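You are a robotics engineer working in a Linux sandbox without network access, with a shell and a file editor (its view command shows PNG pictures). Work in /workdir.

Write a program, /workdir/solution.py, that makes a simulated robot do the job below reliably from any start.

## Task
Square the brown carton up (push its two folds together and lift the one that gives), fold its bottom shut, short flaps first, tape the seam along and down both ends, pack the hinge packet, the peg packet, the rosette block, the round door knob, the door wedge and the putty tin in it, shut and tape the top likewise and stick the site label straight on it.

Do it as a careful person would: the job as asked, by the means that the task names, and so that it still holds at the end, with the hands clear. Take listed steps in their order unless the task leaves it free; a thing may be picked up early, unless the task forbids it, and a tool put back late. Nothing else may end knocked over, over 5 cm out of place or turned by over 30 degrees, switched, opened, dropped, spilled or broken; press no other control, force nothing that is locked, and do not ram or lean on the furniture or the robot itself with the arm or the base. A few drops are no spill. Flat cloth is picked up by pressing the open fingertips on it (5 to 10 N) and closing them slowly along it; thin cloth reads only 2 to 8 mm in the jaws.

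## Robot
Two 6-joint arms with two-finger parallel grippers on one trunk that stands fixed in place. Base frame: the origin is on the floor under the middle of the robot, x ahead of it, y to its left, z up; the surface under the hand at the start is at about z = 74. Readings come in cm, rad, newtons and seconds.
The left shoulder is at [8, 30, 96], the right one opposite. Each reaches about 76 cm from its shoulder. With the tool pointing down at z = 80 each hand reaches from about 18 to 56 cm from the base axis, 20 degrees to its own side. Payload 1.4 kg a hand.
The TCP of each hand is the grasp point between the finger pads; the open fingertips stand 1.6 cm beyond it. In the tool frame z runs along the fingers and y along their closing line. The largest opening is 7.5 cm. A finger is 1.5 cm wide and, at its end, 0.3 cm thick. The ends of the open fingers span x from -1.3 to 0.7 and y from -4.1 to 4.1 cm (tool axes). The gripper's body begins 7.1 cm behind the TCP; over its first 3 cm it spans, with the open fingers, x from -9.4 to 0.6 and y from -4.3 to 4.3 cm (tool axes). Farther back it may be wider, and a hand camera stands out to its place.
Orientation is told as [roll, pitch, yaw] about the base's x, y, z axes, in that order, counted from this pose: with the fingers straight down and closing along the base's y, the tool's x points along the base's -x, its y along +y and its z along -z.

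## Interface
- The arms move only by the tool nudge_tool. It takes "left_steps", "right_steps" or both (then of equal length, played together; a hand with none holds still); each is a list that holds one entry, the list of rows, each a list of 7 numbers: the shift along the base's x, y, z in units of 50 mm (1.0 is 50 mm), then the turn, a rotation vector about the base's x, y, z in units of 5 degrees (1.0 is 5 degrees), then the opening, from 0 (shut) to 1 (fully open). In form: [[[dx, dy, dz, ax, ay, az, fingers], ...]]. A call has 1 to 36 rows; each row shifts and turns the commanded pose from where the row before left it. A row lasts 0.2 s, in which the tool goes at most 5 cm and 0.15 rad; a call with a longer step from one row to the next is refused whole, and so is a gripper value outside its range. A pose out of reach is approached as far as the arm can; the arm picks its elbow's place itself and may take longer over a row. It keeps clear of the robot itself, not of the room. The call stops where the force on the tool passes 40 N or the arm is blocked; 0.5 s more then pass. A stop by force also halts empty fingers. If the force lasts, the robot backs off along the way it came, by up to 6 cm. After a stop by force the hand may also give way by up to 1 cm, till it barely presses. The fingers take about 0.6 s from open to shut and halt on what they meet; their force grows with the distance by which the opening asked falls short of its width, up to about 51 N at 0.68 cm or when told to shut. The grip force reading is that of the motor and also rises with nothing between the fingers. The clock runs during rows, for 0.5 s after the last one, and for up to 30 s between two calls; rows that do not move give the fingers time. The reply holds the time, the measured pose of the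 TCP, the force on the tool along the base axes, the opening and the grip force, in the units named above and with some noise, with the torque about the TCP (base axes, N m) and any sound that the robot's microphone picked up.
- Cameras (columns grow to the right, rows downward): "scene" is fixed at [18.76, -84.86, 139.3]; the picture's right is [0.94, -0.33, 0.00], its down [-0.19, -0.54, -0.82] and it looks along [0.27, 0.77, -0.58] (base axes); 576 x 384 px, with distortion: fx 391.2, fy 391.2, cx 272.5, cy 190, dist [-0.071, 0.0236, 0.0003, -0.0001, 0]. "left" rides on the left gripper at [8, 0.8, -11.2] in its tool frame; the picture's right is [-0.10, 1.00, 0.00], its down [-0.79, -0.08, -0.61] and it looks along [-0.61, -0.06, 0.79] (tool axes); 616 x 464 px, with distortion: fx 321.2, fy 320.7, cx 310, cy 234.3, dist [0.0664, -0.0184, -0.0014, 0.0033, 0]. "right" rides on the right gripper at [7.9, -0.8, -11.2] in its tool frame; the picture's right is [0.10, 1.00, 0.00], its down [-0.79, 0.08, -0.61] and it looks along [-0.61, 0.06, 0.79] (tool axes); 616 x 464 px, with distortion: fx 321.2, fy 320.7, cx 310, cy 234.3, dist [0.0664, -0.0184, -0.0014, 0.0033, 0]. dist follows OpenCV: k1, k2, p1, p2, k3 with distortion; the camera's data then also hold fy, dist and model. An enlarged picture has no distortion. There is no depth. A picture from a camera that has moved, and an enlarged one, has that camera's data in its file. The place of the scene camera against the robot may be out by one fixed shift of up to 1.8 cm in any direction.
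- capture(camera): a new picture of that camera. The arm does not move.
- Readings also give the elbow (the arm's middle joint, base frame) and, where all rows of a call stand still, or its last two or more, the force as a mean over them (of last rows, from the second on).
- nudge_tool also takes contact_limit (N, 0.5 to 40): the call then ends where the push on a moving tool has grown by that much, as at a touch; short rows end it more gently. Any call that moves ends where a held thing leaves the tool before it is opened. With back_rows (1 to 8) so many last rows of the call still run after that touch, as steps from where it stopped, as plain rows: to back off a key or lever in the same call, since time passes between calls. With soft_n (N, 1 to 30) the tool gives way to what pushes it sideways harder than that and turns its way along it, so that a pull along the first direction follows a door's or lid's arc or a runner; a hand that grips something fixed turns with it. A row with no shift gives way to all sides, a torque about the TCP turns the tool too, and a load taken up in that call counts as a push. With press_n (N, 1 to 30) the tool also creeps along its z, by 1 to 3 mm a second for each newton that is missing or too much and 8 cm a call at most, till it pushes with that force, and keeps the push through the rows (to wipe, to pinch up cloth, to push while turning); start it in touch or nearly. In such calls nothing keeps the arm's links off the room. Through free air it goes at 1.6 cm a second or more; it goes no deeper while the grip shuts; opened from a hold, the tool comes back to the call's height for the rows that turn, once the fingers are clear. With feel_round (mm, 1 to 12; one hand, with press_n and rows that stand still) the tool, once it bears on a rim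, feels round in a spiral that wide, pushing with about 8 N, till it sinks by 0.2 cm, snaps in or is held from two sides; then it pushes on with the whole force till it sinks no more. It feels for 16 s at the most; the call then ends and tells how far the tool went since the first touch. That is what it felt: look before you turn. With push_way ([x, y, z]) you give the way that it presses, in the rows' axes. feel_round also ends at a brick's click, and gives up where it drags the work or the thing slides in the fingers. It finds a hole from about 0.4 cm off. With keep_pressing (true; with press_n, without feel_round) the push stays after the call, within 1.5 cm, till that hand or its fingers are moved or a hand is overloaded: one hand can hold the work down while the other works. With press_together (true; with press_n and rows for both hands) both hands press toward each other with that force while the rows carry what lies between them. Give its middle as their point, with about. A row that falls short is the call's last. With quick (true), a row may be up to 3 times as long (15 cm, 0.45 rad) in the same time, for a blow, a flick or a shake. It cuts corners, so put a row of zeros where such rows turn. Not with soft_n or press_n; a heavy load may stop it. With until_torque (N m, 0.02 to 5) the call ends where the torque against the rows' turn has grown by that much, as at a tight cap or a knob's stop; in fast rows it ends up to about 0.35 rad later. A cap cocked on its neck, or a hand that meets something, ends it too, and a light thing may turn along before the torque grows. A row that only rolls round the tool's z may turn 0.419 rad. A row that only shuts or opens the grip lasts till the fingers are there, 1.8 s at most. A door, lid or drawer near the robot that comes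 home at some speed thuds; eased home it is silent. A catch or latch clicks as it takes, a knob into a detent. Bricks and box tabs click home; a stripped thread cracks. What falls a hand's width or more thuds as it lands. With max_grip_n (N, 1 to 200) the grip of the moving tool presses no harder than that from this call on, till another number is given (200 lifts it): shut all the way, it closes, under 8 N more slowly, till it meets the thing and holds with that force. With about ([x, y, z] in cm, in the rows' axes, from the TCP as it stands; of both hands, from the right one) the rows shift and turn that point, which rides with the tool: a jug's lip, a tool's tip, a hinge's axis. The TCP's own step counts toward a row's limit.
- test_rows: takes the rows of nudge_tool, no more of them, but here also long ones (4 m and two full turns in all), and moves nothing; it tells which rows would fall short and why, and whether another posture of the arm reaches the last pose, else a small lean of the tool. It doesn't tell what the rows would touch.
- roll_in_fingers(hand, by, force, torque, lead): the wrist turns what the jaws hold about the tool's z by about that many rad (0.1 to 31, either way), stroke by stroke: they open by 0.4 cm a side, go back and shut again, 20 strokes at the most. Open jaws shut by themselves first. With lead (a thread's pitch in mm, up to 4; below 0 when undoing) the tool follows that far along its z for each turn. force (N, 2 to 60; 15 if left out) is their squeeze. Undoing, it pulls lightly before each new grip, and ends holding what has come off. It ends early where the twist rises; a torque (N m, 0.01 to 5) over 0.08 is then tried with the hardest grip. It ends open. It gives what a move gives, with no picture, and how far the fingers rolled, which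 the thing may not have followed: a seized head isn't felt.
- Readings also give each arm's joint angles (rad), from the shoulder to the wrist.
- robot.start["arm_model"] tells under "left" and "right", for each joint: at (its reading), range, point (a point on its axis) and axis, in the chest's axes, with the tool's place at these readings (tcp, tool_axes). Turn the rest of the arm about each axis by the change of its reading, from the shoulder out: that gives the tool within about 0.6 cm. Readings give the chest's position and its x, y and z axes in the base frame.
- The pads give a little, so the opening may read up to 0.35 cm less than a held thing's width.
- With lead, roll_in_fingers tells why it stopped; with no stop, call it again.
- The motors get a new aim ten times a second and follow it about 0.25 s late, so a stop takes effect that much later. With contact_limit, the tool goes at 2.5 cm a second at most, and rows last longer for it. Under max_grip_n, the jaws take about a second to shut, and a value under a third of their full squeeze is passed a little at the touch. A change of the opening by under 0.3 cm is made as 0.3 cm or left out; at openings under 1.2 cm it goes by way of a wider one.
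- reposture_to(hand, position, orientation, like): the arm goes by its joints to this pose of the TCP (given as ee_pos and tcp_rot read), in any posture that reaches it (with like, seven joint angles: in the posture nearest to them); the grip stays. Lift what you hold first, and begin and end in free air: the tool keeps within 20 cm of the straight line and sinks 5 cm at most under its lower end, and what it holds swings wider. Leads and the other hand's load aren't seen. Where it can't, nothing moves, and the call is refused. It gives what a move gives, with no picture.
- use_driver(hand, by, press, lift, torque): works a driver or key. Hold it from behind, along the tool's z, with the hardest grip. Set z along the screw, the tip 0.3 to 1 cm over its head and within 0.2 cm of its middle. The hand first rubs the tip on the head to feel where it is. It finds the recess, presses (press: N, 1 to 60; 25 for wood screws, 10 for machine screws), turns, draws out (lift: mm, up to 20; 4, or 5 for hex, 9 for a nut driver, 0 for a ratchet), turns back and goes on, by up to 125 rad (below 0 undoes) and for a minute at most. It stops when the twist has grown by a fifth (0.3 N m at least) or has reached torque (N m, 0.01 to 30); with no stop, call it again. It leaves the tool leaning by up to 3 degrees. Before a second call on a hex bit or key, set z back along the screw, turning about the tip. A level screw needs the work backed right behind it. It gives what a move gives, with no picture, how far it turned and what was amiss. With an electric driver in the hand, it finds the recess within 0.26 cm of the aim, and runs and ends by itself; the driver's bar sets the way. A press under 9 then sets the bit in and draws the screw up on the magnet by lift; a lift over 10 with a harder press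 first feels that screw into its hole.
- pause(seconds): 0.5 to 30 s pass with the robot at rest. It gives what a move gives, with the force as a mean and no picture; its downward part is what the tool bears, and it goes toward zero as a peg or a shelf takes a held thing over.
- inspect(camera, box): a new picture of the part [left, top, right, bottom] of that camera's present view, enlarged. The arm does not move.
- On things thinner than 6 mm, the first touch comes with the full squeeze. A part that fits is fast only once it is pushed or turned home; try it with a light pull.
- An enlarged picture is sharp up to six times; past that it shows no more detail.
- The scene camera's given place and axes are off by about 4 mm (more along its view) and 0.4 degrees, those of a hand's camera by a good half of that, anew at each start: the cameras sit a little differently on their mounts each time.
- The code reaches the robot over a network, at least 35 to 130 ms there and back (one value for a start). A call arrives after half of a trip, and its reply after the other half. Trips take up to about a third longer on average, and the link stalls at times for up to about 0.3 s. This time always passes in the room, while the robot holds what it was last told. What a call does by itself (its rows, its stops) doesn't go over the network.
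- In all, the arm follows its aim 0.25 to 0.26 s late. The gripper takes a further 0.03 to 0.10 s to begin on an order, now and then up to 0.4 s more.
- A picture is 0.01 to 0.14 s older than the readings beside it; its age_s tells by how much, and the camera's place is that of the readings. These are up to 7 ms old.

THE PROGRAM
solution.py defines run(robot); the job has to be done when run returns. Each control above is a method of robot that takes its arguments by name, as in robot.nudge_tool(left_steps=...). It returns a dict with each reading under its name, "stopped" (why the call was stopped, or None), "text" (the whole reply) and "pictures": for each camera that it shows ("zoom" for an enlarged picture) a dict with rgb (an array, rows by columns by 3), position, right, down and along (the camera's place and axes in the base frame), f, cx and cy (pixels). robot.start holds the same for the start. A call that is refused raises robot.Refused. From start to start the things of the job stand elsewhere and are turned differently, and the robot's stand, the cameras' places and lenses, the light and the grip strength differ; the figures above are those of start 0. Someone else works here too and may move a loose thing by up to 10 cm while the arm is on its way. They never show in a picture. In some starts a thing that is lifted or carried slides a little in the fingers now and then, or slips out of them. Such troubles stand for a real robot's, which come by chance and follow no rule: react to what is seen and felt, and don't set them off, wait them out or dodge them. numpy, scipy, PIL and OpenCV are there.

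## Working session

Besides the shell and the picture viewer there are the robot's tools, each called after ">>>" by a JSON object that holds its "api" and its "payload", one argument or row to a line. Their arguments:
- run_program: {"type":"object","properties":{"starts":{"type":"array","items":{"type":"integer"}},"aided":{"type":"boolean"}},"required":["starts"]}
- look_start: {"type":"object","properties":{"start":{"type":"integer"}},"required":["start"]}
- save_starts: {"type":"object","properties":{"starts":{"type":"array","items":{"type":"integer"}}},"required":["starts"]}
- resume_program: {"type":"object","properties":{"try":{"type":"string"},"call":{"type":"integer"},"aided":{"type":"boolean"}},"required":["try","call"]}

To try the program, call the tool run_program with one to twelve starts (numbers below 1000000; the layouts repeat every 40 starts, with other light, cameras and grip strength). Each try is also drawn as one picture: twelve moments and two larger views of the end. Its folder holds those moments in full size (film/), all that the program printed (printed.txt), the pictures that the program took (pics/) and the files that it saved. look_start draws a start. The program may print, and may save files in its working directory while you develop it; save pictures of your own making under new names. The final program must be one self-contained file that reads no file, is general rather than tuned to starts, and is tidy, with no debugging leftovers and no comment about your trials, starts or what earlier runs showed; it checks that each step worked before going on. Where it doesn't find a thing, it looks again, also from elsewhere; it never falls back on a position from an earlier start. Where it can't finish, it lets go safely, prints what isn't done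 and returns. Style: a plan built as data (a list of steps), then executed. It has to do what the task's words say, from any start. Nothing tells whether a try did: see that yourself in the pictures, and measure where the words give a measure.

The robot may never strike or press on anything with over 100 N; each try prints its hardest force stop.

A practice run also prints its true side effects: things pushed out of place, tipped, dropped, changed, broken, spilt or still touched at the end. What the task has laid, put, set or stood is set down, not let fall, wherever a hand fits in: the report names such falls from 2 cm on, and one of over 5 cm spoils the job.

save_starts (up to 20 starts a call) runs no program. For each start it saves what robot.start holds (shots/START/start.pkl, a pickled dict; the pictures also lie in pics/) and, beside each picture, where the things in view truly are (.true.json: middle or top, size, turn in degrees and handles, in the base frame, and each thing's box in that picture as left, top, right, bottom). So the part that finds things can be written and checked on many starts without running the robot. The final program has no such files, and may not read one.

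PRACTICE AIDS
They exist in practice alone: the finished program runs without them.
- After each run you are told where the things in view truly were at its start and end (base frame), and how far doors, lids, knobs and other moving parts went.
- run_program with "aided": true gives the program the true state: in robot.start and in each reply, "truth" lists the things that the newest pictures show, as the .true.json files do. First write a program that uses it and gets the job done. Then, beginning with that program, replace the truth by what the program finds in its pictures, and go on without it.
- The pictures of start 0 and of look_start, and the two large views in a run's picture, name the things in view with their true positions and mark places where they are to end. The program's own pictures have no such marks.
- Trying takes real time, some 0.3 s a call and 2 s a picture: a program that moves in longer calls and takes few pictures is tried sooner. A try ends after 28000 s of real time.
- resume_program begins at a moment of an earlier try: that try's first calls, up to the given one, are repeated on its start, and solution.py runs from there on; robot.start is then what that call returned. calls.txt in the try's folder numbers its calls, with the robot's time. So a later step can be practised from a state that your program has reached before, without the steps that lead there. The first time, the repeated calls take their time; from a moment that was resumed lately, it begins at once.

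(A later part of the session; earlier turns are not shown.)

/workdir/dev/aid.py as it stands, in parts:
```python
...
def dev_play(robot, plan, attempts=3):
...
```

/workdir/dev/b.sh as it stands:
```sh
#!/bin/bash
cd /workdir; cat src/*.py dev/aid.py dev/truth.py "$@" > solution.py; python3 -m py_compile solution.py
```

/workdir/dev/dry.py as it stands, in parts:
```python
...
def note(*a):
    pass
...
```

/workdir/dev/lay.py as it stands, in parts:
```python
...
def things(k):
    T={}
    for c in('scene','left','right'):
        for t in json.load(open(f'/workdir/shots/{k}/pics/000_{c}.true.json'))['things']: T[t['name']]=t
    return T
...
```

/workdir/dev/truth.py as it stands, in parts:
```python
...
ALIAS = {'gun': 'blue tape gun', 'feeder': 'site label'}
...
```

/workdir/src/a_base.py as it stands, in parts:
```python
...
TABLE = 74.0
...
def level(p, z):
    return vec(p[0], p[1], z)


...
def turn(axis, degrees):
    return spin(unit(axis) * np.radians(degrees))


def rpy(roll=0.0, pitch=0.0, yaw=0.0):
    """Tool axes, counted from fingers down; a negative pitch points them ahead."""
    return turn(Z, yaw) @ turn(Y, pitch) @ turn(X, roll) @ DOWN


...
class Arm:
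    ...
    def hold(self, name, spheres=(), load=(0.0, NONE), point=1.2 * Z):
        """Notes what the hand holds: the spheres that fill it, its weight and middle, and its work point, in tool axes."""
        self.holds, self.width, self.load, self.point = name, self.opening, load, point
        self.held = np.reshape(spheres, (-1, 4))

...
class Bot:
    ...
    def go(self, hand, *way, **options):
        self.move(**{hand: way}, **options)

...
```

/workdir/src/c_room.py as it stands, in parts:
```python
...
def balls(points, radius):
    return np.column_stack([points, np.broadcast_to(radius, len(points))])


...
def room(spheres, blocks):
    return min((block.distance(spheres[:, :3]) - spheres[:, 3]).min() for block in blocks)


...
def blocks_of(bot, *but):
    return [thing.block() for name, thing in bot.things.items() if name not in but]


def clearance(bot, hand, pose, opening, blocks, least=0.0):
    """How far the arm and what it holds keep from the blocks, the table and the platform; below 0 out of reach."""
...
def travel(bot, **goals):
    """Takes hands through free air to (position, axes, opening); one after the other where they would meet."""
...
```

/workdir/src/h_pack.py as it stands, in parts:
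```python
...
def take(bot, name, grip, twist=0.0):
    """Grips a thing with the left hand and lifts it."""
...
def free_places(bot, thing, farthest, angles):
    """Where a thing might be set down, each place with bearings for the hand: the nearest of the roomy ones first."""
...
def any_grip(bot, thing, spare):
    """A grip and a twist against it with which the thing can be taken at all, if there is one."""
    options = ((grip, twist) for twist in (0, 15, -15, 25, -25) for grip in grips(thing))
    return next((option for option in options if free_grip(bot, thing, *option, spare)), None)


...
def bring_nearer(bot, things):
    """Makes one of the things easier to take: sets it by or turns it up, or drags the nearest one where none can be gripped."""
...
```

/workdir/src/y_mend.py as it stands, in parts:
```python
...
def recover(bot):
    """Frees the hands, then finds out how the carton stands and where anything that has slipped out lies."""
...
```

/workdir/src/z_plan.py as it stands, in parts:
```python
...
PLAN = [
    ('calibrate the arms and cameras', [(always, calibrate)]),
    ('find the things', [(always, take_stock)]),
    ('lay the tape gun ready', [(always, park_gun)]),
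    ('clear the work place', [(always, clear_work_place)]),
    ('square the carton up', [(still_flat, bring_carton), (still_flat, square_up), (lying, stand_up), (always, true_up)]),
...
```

>>> {"api": "resume_program", "payload": {
  "try": "119_start122",
  "call": 233,
  "aided": true
}}

```text
start 122: the program ran to its end; ended at 564 s after 29 calls; force stops 0; side effects: none; picture: runs/121_start122/film.png
truly, at the start (base frame, cm): brown carton middle [53.5, 19.0, 74.2], turned -90.0 degrees; hinge packet middle [52.1, 36.5, 75.4], turned 106.0 degrees; brown carton inside top [49.0, 19.0, 82.8], turned -90.0 degrees; peg packet middle [42.1, 55.2, 75.7], turned -74.0 degrees; rosette block middle [42.2, 45.8, 75.2], turned -142.0 degrees; round door knob middle [61.7, 38.0, 75.9], turned 159.0 degrees; door wedge middle [55.3, 54.9, 75.5], turned -142.0 degrees; putty tin middle [71.7, 48.9, 75.7], turned 26.0 degrees; site label middle [52.0, -35.0, 81.5], turned -90.0 degrees; brown carton back bottom flap middle [44.1, 2.0, 75.2], turned to 0.0 degrees (shut 90.0, open 0.0); brown carton right bottom flap middle [44.5, -1.5, 74.5], turned to -0.0 degrees (shut 90.0, open 0.0); brown carton left bottom flap middle [44.5, 22.5, 74.9], turned to 0.0 degrees (shut 90.0, open 0.0); brown carton front bottom flap middle [44.1, 19.0, 74.2], turned to 0.0 degrees (shut 90.0, open 0.0); brown carton back wall middle [53.5, 2.0, 75.2], turned to 178.0 degrees (shut 90.0, open 0.0); brown carton left wall middle [53.5, 22.5, 74.9], turned to 2.0 degrees (shut 90.0, open 0.0); brown carton left top flap middle [62.5, 22.5, 74.9], turned to 0.0 degrees (shut 90.0, open 0.0)
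truly, at the end (base frame, cm): brown carton middle [35.8, 0.4, 79.2], turned 93.0 degrees; hinge packet middle [52.1, 36.5, 75.4], turned 106.0 degrees; brown carton inside top [44.5, 0.8, 74.8], turned 93.0 degrees; peg packet middle [42.1, 55.2, 75.7], turned -74.0 degrees; rosette block middle [42.2, 45.8, 75.2], turned -142.0 degrees; round door knob middle [61.7, 38.0, 75.9], turned 159.0 degrees; door wedge middle [55.3, 54.9, 75.5], turned -142.0 degrees; putty tin middle [71.7, 48.9, 75.7], turned 26.0 degrees; site label middle [52.0, -35.0, 81.5], turned -90.0 degrees; blue tape gun middle [37.1, -49.9, 76.9], turned 25.0 degrees; brown carton right top flap middle [43.9, 13.3, 88.2], turned to -1.4 degrees (shut 90.0, open 0.0); label feeder middle [54.6, -35.0, 77.7], turned -90.0 degrees; brown carton right wall middle [43.9, 13.2, 79.2], turned to 87.9 degrees (shut 90.0, open 0.0); brown carton left top flap middle [45.1, -11.1, 88.2], turned to 0.0 degrees (shut 90.0, open 0.0); brown carton left wall middle [45.1, -11.1, 79.2], turned to 87.9 degrees (shut 90.0, open 0.0); brown carton front top flap middle [35.9, 0.4, 88.6], turned to 1.1 degrees (shut 90.0, open 0.0)
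truly, parts that move: brown carton back bottom flap turns from 90 (shut) to 0 (open) degrees: 0 at the start, 0 to 90.4 on the way, 90.2 at the end; brown carton right bottom flap turns from 90 (shut) to 0 (open) degrees: -0 at the start, -0 to 96 on the way, 92.3 at the end; brown carton left bottom flap turns from 90 (shut) to 0 (open) degrees: 0 at the start, 0 to 94.4 on the way, 90.6 at the end; brown carton front bottom flap turns from 90 (shut) to 0 (open) degrees: 0 at the start, 0 to 90.3 on the way, 90.3 at the end; brown carton back wall turns from 90 (shut) to 0 (open) degrees: 178 at the start, 92.1 to 178 on the way, 92.1 at the end; brown carton left wall turns from 90 (shut) to 0 (open) degrees: 2 at the start, 2 to 87.9 on the way, 87.9 at the end; brown carton left top flap turns from 90 (shut) to 0 (open) degrees: 0 at the start, 0 to 0 on the way, 0 at the end; brown carton right wall turns from 90 (shut) to 0 (open) degrees: 87.9 at the start, 87.9 to 87.9 on the way, 87.9 at the end
```

```bash
cd /workdir && cut -c1-200 runs/121_start122/log.txt | grep -v "^\[" | head -30
```

```text
resumed /workdir/runs/119_start122/index.pkl 500.0 0.07 check_strip
   <nip> angle 0 [-6.7 11.6 -1.4] [ -4.5 -12.6  -1.4] P [-1.4 -5.1  2.7] [-2.1  5.3  1.7]
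   <half> angle 31 [-6.2 11.9 -1.6] [ -5.4 -12.4  -1. ] P [-2.4 -5.3  1.7] [-1.4  5.7  0.3]
   <hang> angle 105 [-6.5 12.2 -1.1] [ -6.8 -12.1  -1.3] P [-0.5 -6.6  1.5] [0.2 6.4 0.6]
   <low> angle 90 [-6.4 12.1 -1.3] [ -6.5 -12.1  -1.2] P [-1.1 -7.5 -1.5] [-0.6  7.1 -1.8]
   seen xy=[43.4 -1.1] yaw=0 skew=1 up=[ 0  1  0 -4] m=0.11[  0.64   0.81 170.9 ] | err [-0.2 -0.1] 0 sk -1 fl [ 0  1  0 -4] lo [94 92 90 90]
== 26 lay_over t=528.3 call=244 cpu=3 mb=188
grip left 40 0.2
   <at> t=537 xy=[43.6 -1. ] yaw=-0 skew=2 up=[0 0 1 0] lo=[94 90 90 90] op 5.3 7.46
   <pinch> t=540 xy=[42.5 -0.2] yaw=4 skew=2 up=[0 0 1 0] lo=[94 90 90 90] DZ=1.3 TILT=20 op 0.27 7.46
   <hang> t=544 xy=[43.2  0.9] yaw=1 skew=-2 up=[92  1 90 -4] lo=[0 0 0 1] DZ=-2.9 TILT=90 op 0.27 7.46
   <down> t=546 xy=[43.7 -0.3] yaw=-0 skew=-2 up=[92  1 90 -4] lo=[0 0 2 1] DZ=-3.6 TILT=90 op 0.27 7.46
   seen xy=[43.   2.3] yaw=4 skew=1 up=[-2 -1  2  0] m=0.10[  0.55   0.85 181.74] | err [-0.   0.1] -0 sk -1 fl [-1 -1  1 -1] lo [92 91 90 90]
== 27 stand_up t=554.4 call=256 cpu=3 mb=205
== 28 let_go t=563.5 call=262 cpu=0 mb=205
ALL DONE
```

```bash
cd /workdir && cat src/h_pack.py; cat dev/x8.py dev/x9.py
```

```text
# ---------------------------------------------------------------- packing

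# Where each thing goes, across and along the carton, what it lies on, and how far it is slid along to get there.
# The short flaps must be able to dip in.
SLOTS = {'hinge packet': (-3.1, 1.0, None, 0), 'peg packet': (3.1, 0, None, 1.7),
         'rosette block': (-2.9, -7.5, None, 0), 'door wedge': (3.3, -7.9, None, 1.7),
         'round door knob': (3.1, 0, 'peg packet', 0), 'putty tin': (-3.1, 0, 'hinge packet', 0)}
BOTTOM_LAYER = [name for name, slot in SLOTS.items() if not slot[2]]
AFTER = {'peg packet': ['door wedge'], 'round door knob': BOTTOM_LAYER, 'putty tin': BOTTOM_LAYER}
CLAMPS = [(lean, side) for lean in sorted(range(-50, 51, 10), key=abs) for side in (1, -1)]
SLANT = 32


def holding(thing, grip, up=0.0, twist=0.0):
    """The tool pose for a grip (turn against the thing, lean, how far short of its middle) on a thing."""
    yaw, lean, short = grip
    F = turn(Z, thing.yaw + yaw + twist)
    R = F @ rpy(0, -lean)
    pads = level(thing.centre, thing.foot + up + max(0.5, lean / 10 - 4.5) + cos(lean) + 0.7 * sin(lean)) - short * F @ X
    return pads - 0.6 * R[:, 2], R


def hovering(thing, grip, twist):
    """Over a grip, and so far back that the camera has the thing in view."""
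    yaw, lean, short = grip
    return holding(thing, (yaw, lean, short + max(0, lean - 25) / 6), 6, twist)


def grips(thing):
    """All grips across a thing, those nearest to its middle first."""
    period, spare = min(TURNS[thing.name], 180) or 15, (thing.size[0] / 2 - 1.3) * bool(TURNS[thing.name])
    found = []
    for yaw in range(0, 360, period):
        heavy = 1.4 * cos(yaw) * (thing.name == 'door wedge')
        found += [(abs(short - heavy) + abs(lean - 20) / 15, (yaw, lean, short)) for lean in range(0, 56, 5)
                  for short in np.arange(-4, 5) * 0.65 if abs(short) <= spare and abs(short - heavy) < 2.7]
    return [grip for _, grip in sorted(found)]


def free_grip(bot, thing, grip, twist=0.0, spare=0.5):
    """Whether the open hand can come down on a thing, with room to spare."""
    blocks = blocks_of(bot, thing.name)
    poses = [holding(thing, grip, 0, twist), holding(thing, grip, 6, twist), hovering(thing, grip, twist)]
    beyond = [(p + 2.5 * spare * unit(p - vec(6, 30, 96)), R) for p, R in poses]
    return not thing.fallen and reach('left', poses + beyond) > spare / 8 and all(
        clearance(bot, 'left', pose, 7.5, blocks) > spare for pose in poses)


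def way_in(box, name, grip):
    """The poses by which the hand lowers a thing into its slot, leaning a little away from the nearer wall."""
    across, along, under, slide = SLOTS[name]
    foot = TABLE + 2 * CARD + (ITEMS[under][2] if under else 0)
    slot = Thing(ITEMS[name], box.place + box.axes @ vec(across, along, 0), box.yaw - 90 - grip[0], foot, name)
    p, R = holding(slot, grip)
    rise, tilt, way = TABLE + 21 - foot, -9 if across > 0 else 6, []
    for up in (*line(rise, 2.8, 7), *[0.6] * bool(slide), 0):
        inward, tilted = (np.interp(up, [2, 9, rise], values) for values in ([0, across - 1.5, across - 1], [tilt, -10, -22]))
        way.append((p + box.axes @ vec(-inward, slide * bool(up), up), turn(box.axes[:, 1], tilted) @ R))
    return way, slot


def walls_of(box):
    u, v = line(0, 1, 24)[:, None, None], line(0, 1, 11)[:, None]
    return balls(np.vstack([(a + (b - a) * u + (d - a) * v).reshape(-1, 3) for a, b, _, d in box.panels()[:8]]), CARD / 2)


def packing_grips(box, thing):
    """The grips with which the hand fits into the open carton, down to the thing's slot."""
    walls = walls_of(box)

    @cache
    def room_for(lean, short):
        way = way_in(box, thing.name, (0, lean, short))[0]
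        hands = [body('left', joints('left', *pose)[0], thing.size[1] + 0.9) for pose in way]
        return min(20 * reach('left', way), *(gap(hand, walls) for hand in hands)) if hands[-1][36, 1] < box.place[1] + LONG else -9

    enough = min(0.45, max(room_for(*grip[1:]) for grip in grips(thing)) - 0.2)
    return [grip for grip in grips(thing) if room_for(*grip[1:]) > enough]


def lift(bot, thing, p, R, gripped):
    """Lifts a thing that the left hand has gripped in a given pose; otherwise it will have to be looked for."""
    if not gripped:
        bot.lost[thing.name] = thing.centre
        bot.misgrips += [(thing.name, thing.fallen)] * (bot.left.opening > 1)
        raise Trouble(f'the {thing.name} is not rightly in the fingers')
    ends = [(thing.centre + thing.axes @ X * end * (thing.size[0] - thing.size[1]) / 2 - p) @ R for end in (-1, 1)]
    bot.left.hold(thing.name, balls(ends, thing.size[1] / 2))
    bot.known['taken'] = thing, p, R
    del bot.things[thing.name]
    bot.go('left', (p + 6 * Z, R), step=2)


def take(bot, name, grip, twist=0.0):
    """Grips a thing with the left hand and lifts it."""
    def plan():
        thing = bot.things[name]
        require(free_grip(bot, thing, grip, twist, 0.05), f'the {name} cannot be taken as it lies now', Shifted)
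        return dict(left=(*hovering(thing, grip, twist), 1)), thing

    _, thing = approach(bot, name, plan)
    bot.known['target'] = name
    bot.limit_grip('left', GENTLE_GRIP)
    bot.go('left', holding(thing, grip, 6, twist), holding(thing, grip, 3, twist), settle=2)
    bot.go('left', holding(thing, grip, 0, twist), step=1, settle=1)
    low = bot.left.aim[0]
    bot.feel_down('left')
    sunk = bot.left.pose()[0][2] - low[2]
    note('sunk', sunk)
    require(sunk < 0.7, f'the fingers have come down on the {name}')
    bot.go('left', (low + (sunk + 0.3) * Z, None, None, NONE), (None, None, 0), rest=4)
    show(bot, 'low', ['left'])
    spy_item(bot, name, 'shut', thing)
    lift(bot, thing.varied([0, 0, twist]), *holding(thing, grip, 0, twist), -0.5 < bot.left.opening - thing.size[1] < 0.45)


def release(bot):
    bot.feel_down('left')
    bot.left.hold(None)
    bot.go('left', (None, None, min(1, (bot.left.opening + 1.05) / 7.5), NONE), rest=3)


def set_down(bot, thing, p, R, back=NONE):
    """Lowers the left hand to a pose in which it lets go of a thing; it draws back as told, then rises."""
    travel(bot, left=(p + 6 * Z, R, 0))
    bot.go('left', (p + 2 * Z,), settle=2)
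    bot.go('left', (p,), step=0.6)
    spy_item(bot, thing.name, 'down', thing)
    release(bot)
    bot.things[thing.name] = thing
    bot.go('left', *[(q,) for q in line(p, p + back, int(norm(back)) + 1)[1:]], (p + back + 6 * Z,))


def free_places(bot, thing, farthest, angles):
    """Where a thing might be set down, each place with bearings for the hand: the nearest of the roomy ones first."""
    (front, _, left), blocks = bot.known['edges'], blocks_of(bot, thing.name) + work_room(bot)
    places = [(vec(6, 30, thing.centre[2]) + turn(Z, bearing) @ X * radius, bearing)
              for radius in range(24, farthest + 1, 2) for bearing in range(-10, 61, 5)]
    places = [(p, bearing) for p, bearing in places if p[0] > front + 5 and p[1] < left - 7 and norm(p - thing.centre) > 2]
    places.sort(key=lambda place: norm(place[0] - thing.centre) - 10 * min(7.5, room(balls([place[0]], 0), blocks)))
    return [(p, bearing + angle) for p, bearing in places for angle in angles]


def set_by(bot, name, grip, twist):
    """Moves a thing to the nearest place that is out of the way and from which it can be packed."""
    thing, box = bot.things[name], Carton(bot.known['work place'], 0, lower=[90] * 4) if lying(bot) else bot.things['carton']
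    wanted = packing_grips(box, thing)
    for p, bearing in free_places(bot, thing, 48, (0, 30, -30)):
        place = Thing(thing.size, p, bearing - grip[0], name=name)
        if free_grip(bot, place, grip, spare=1.0) and any(free_grip(bot, place, later, spare=1.1) for later in wanted[:12]):
            note('set by', name, grip, twist, place.centre, place.yaw)
            take(bot, name, grip, twist)
            return set_down(bot, place, *holding(place, grip))
    raise Trouble(f'there is no room to set the {name} by')


def clamping(thing, lean, side):
    """The tool pose for a grip on the top and bottom of a thing that lies on its side."""
    axis = thing.axes[:, 2]
    R = frame(turn(axis, lean) @ np.cross(axis, np.cross(axis, Z)), side * axis)
    return thing.centre - 1.4 * thing.axes[:, 0] * (thing.name == 'door wedge') - 1.2 * R[:, 2], R


def free_clamp(bot, thing, grip, spare):
    p, R = clamping(thing, *grip)
    poses, blocks = [(p, R), (p + 6 * Z, R), (p - 7 * R[:, 2], R)], blocks_of(bot, thing.name) + [TABLE_TOP]
    return reach('left', poses) > spare / 8 and all(clearance(bot, 'left', pose, 7.5, blocks) > spare for pose in poses)


def tipping(bot, thing, grip):
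    """A pose in which the hand, one finger under the other, holds a clamped thing nearly upright; and the way out from under it."""
    (p, R), blocks = clamping(thing, *grip), blocks_of(bot, thing.name)
    corners = (thing.shape()[0] - p) @ R
    for place, bearing in free_places(bot, thing, 54, grip[1] * vec(10, 35, 60)):
        ahead = turn(Z, bearing) @ X
        F = frame(ahead * cos(SLANT) - Z * sin(SLANT), grip[1] * (ahead * sin(SLANT) + Z * cos(SLANT)))
        low, back = level(place, TABLE - (corners @ F[2]).min()), 0.8 * Z - 5 * ahead
        poses = [(low + shift, F) for shift in (NONE, 6 * Z, back, back + 6 * Z)]
        if room(balls([place], 5), blocks) > 0 and all(clearance(bot, 'left', pose, 5, blocks, 0.1) > 1 for pose in poses):
            return low, F, back
    raise Trouble(f'there is no room to turn the {thing.name} up')


def turn_up(bot, name, grip):
    """Takes a thing that has fallen over and sets it down so nearly upright that it tips back onto its bottom."""
    def plan():
        thing = bot.things[name]
        require(thing.fallen and free_clamp(bot, thing, grip, 0.05), f'the {name} cannot be taken as it lies now', Shifted)
        p, R = clamping(thing, *grip)
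        return dict(left=(p - 7 * R[:, 2], R, 1)), thing, p, R

    _, thing, p, R = approach(bot, name, plan)
    low, F, back = tipping(bot, thing, grip)
    bot.known['target'] = name; note('turn up', name, grip, thing.centre, thing.yaw, thing.tilt, '->', low)
    bot.limit_grip('left', GENTLE_GRIP)
    bot.go('left', (p - 4 * R[:, 2], R), settle=2)
    bot.go('left', (p,), step=1, settle=1)
    bot.go('left', (None, None, 0), rest=4)
    spy_item(bot, name, 'clamped', thing); show(bot, 'clamped', ['left'])
    lift(bot, thing, p, R, 1.2 < bot.left.opening < thing.size[2] + 0.25)
    set_down(bot, Thing(thing.size, low, name=name), low, F, back)
    require(make_out(bot, name) or search(bot, name, ['left'], 30), f'the {name} is not found')


def work_room(bot):
    """The blocks in which the middle of a thing would be in the way of the work on the carton."""
    blocks = [Thing((34, 40, 20), bot.known['work place'])]
    if still_flat(bot):
        blocks += [Thing((30, 44, 20), flat.place, flat.yaw) for flat in track_of(bot)] + [Thing((30, 51, 20), bot.known['squaring place'])]
    return blocks


def put_in(bot, name, grip):
    """Takes a thing and sets it down in its slot."""
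    def plan():
        way = way_in(bot.things['carton'], name, grip)[0]
        return dict(left=(*way[0], 0), right=(*bot.right.aim, 1)), way

    note('put in', name, grip)
    take(bot, name, grip)
    _, way = approach(bot, 'carton', plan, refine=False)
    bot.go('left', *way[:7], step=2, settle=2)
    spy_item(bot, name, 'above', way_in(bot.things['carton'], name, grip)[1])
    bot.go('left', *way[7:], step=0.6)
    spy_item(bot, name, 'down', way_in(bot.things['carton'], name, grip)[1]); show(bot, 'down', ['left'])
    release(bot)
    bot.go('left', (way[-1][0] + 2.5 * Z,), *way[5::-1], step=2)
    spy_item(bot, name, 'in', way_in(bot.things['carton'], name, grip)[1]); spy(bot, 'in')


def any_grip(bot, thing, spare):
    """A grip and a twist against it with which the thing can be taken at all, if there is one."""
    options = ((grip, twist) for twist in (0, 15, -15, 25, -25) for grip in grips(thing))
    return next((option for option in options if free_grip(bot, thing, *option, spare)), None)


def hook(thing, aside, lean):
    """The pose with the fingertips hooked over a thing's far top edge, and the way in which they draw it."""
    out, wedge = turn(Z, heading(thing.centre - vec(6, 30, 0)) + aside) @ X, thing.name == 'door wedge'
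    ray = thing.centre - 1.8 * wedge * thing.axes[:, 0] + line(NONE, 7 * out, 71)
    edge = ray[thing.distance(ray) < 0][-1]
    height = np.interp((edge - thing.centre) @ thing.axes[:, 0], [-4.2, 4.2], [3.4, 0.3]) if wedge else thing.size[2]
    R = rpy(0, -lean, heading(out))
    return tip(level(edge + 1.5 * out, TABLE + max(1, height - (63 - lean) / 20)), R), R, -out


def drag(bot, name):
    """Draws a thing that is too far off for a grip toward the arm."""
    def merit(option):
        p, R, way = option
        blocks, track = blocks_of(bot, name), line(NONE, 8 * way, 5)
        free = [clearance(bot, 'left', (p + shift, R), 2.3, blocks, -1) + 1 for shift in track]
        free.append(room(balls(bot.things[name].centre + track[1:], 4), blocks) + 1)
        return 10 * min(0.15, reach('left', [(p - 0.8 * way, R)])) + 0.3 * min(2, *free)

    def plan():
        p, R, way = max((hook(bot.things[name], aside, lean) for aside in (0, 12, -12, 25, -25) for lean in range(40, 61, 4)), key=merit)
        return dict(left=(p + 7 * way + 5 * Z, R, 1)), p, way

    _, p, way = approach(bot, name, plan)
    bot.known['target'] = name
    bot.go('left', (p + 3 * way + 5 * Z, None, 0.3), (p + 2 * Z,), step=1.5, settle=1)
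    show(bot, 'over', ['left'])
    bot.go('left', (p,), (p, None, None, 2 * way - 3 * Z), (p + 8 * way,), step=0.4, rest=1)
    show(bot, 'drawn', ['left'])
    bot.go('left', (None, None, None, NONE), (p + 8 * way + 5 * Z,), step=1.5)
    bot.things[name] = bot.things[name].varied([*8 * way[:2], 0])
    find(bot, name, hands=['left'])


def bring_nearer(bot, things):
    """Makes one of the things easier to take: sets it by or turns it up, or drags the nearest one where none can be gripped."""
    for spare in (0.5, 0.2):
        for thing in things:
            clamps = [grip for grip in CLAMPS if thing.fallen and free_clamp(bot, thing, grip, spare)]
            if clamps:
                return turn_up(bot, thing.name, clamps[0])
            grip = any_grip(bot, thing, spare)
            if grip:
                return set_by(bot, thing.name, *grip)
    drag(bot, things[0].name)


def clear_work_place(bot):
    """Sets by what lies where the carton is to be made up."""
    for name in [*ITEMS] * 4:
        if room(balls([bot.things[name].centre], 0), work_room(bot)) < 0:
            with suppress(Shifted):
                bring_nearer(bot, [bot.things[name]])


def pack_one(bot):
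    """Packs the nearest thing whose turn it is. Where none can be taken as it lies, one is first brought nearer."""
    find(bot, 'carton')
    for _ in range(8):
        waiting = [bot.things[name] for name in ITEMS if name in bot.things]
        due = [thing for thing in waiting if not any(name in bot.things for name in AFTER.get(thing.name, ()))]
        due.sort(key=lambda thing: norm(thing.centre - vec(6, 30, TABLE)))
        with suppress(Shifted):
            for thing in due:
                for grip in packing_grips(bot.things['carton'], thing):
                    if free_grip(bot, thing, grip):
                        return put_in(bot, thing.name, grip)
            bring_nearer(bot, due)
    raise Trouble('the things cannot be brought within reach')
def told(bot, name):
    P = bot.robot; P.capture(camera='scene'); t = P.truth.get(ALIAS.get(name, name))
    note('DROP', name, '' if t['name'] in P.fresh else 'STALE', {k: v for k, v in t.items() if k not in ('name', 'size')})
def drop(bot, hand, way, share):
    n = max(1, int(len(way) * share)); name = bot.arm[hand].holds; bot.arm[hand].hold(None)
    bot.go(hand, *way[:n], *[(p, R, 1) for p, R, _ in way[n:n + 3]], (None, None, 1), step=4.5, turn_step=0.14, rest=5)
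    note('dropped', name, share, way[n - 1][0]); return name
def drop_gun(bot):
    chance = np.random.default_rng(int(bot.robot.t * 1000))
    way = route(bot, 'right', rolling(bot, -16, 4, 8)[:2], 0, blocks_of(bot) + [Limb(bot.left)])
    drop(bot, 'right', way, chance.uniform(0.3, 1))
    bot.things['gun'] = Thing((24, 24, 15), bot.right.aim[0], name='gun'); bot.lost['gun'] = bot.right.aim[0]
    let_go(bot); bot.things['carton'] = bot.things['carton'].but(upper=(90, 90, 48, 48)); bot.lost.clear()
    look_round(bot, HANDS, 0); told(bot, 'gun')
def drop_items(bot):
    chance = np.random.default_rng(int(bot.robot.t * 1000)); box = Carton(bot.known['work place'], 0, lower=[90] * 4)
    for name in ITEMS:
        with suppress(Trouble):
            grip = any_grip(bot, bot.things[name], 0.5)
            if not grip: continue
            take(bot, name, *grip); p, R = bot.left.aim
            end = way_in(box, name, grip[0])[0][0]; end = end[0] + 14 * Y + 3 * Z, end[1]
            drop(bot, 'left', route(bot, 'left', end, 0, blocks_of(bot)), chance.uniform(0.2, 1))
            bot.look('left'); told(bot, name)
            t = to_robot(bot, true_thing(bot.robot.truth, name)); bot.things[name] = Thing((9, 9, 6), t.centre, name=name)
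    look_round(bot, ['left'], 0)
    for name in ITEMS: told(bot, name)
def run(robot): dev_play(robot, PLAN[:5] + [(PLAN[5][0], PLAN[5][1][:5]), ('drop', [(always, drop_gun)]), ('drop', [(always, drop_items)])], 2)
def told(bot, name):
    P = bot.robot; P.capture(camera='scene'); t = P.truth.get(ALIAS.get(name, name))
    note('TOLD', name, '' if t['name'] in P.fresh else 'STALE', {k: v for k, v in t.items() if k not in ('name', 'size')})
def topple(bot, name):
    if name in bot.known.setdefault('toppled', []): return
    bot.known['toppled'].append(name)
    chance = np.random.default_rng(int(bot.robot.t * 1000))
    thing = find(bot, name, hands=['left']); grip = any_grip(bot, thing, 0.5)
    if not grip: return note('no grip', name)
    up = {'door wedge': 0.8, 'peg packet': 1.4}.get(name, 0.5)
    p, R = holding(thing, grip[0], up); corners = (thing.shape()[0] - p) @ R
    for side in chance.permutation([1, -1]):
      places = free_places(bot, thing, 50, side * vec(10, 35, 60))[:90]
      for i in chance.permutation(len(places)):
        place, bearing = places[i]; ahead = turn(Z, bearing) @ X
        F = frame(ahead * cos(10) - Z * sin(10), side * (ahead * sin(10) + Z * cos(10)))
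        low, back = level(place, TABLE + 1.2 - (corners @ F[2]).min()), -9 * ahead
        if room(balls([place], 7), blocks_of(bot, name)) > 0 and all(clearance(bot, 'left', (low + shift, F), 6, blocks_of(bot, name), 0.1) > 0.5 for shift in (NONE, 6 * Z, back, back + 6 * Z)): break
      else: continue
      break
    else: return note('no place', name)
    travel(bot, left=(*holding(thing, grip[0], 6, grip[1]), 1)); bot.limit_grip('left', GENTLE_GRIP)
    bot.go('left', holding(thing, grip[0], up, grip[1]), step=1, settle=2); bot.go('left', (None, None, 0), rest=4)
    lift(bot, thing, *holding(thing, grip[0], up, grip[1]), bot.left.opening > 3)
    travel(bot, left=(low + 6 * Z, F, 0)); bot.go('left', (low,), step=1, settle=1); bot.left.hold(None)
    bot.go('left', (None, None, min(1, bot.left.opening / 7.5 + 0.2)), rest=3); bot.go('left', (low + back,), step=4.9, rest=2); bot.go('left', (low + back + 6 * Z,))
    bot.look('left'); told(bot, name); bot.lost[name] = low; recover(bot)
K = [i for i, (aim, _) in enumerate(PLAN) if aim.startswith('pack')][0]
def run(robot): dev_play(robot, PLAN[:K] + [(n, [(always, topple, n)]) for n in ['door wedge', 'rosette block']] + PLAN[K:], 4)
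```

```bash
cd /workdir && cat > dev/x12.py <<'E'
def told(bot, name):
    P = bot.robot; P.capture(camera='scene'); t = P.truth.get(ALIAS.get(name, name))
    note('TOLD', name, '' if t['name'] in P.fresh else 'STALE', {k: v for k, v in t.items() if k not in ('name', 'size')}, 'fallen' if bot.things[name].fallen else 'upright')
def toss(bot, name):
    chance = np.random.default_rng(int(bot.robot.t * 1000))
    for n in range(7):
        thing = bot.things[name]
        if thing.fallen: break
        grip = any_grip(bot, thing, 0.5)
        if not grip:
            bring_nearer(bot, [thing]); continue
        take(bot, name, *grip)
        places = [pl for pl in free_places(bot, thing, 46, (0,))[:60]]
        for i in chance.permutation(len(places)):
            place, bearing = places[i]; ahead = turn(Z, bearing) @ X
            F = turn(ahead, chance.choice([-1, 1]) * chance.uniform(55, 70)) @ rpy(0, -15, bearing)
            pose = level(place, TABLE + 9), F
            if room(balls([place], 7), blocks_of(bot, name)) > 0 and clearance(bot, 'left', pose, 7.5, blocks_of(bot, name), 0.1) > 0.5: break
        else:
            note('no place'); pose = bot.left.aim
        travel(bot, left=(*pose, 0)); bot.left.hold(None); bot.go('left', (None, None, 1), rest=4); bot.go('left', (pose[0] - 5 * pose[1][:, 2] + 3 * Z,))
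        bot.lost[name] = pose[0]; recover(bot); told(bot, name)
def mend(bot, name):
    for n in range(4):
        if not bot.things[name].fallen: break
        with suppress(Shifted): bring_nearer(bot, [bot.things[name]])
        told(bot, name)
def run(robot): dev_play(robot, PLAN[:2] + [('toss', [(always, toss, 'door wedge')]), ('mend', [(always, mend, 'door wedge')])], 3)
E
dev/b.sh dev/x12.py
```

```text
(no output)
```

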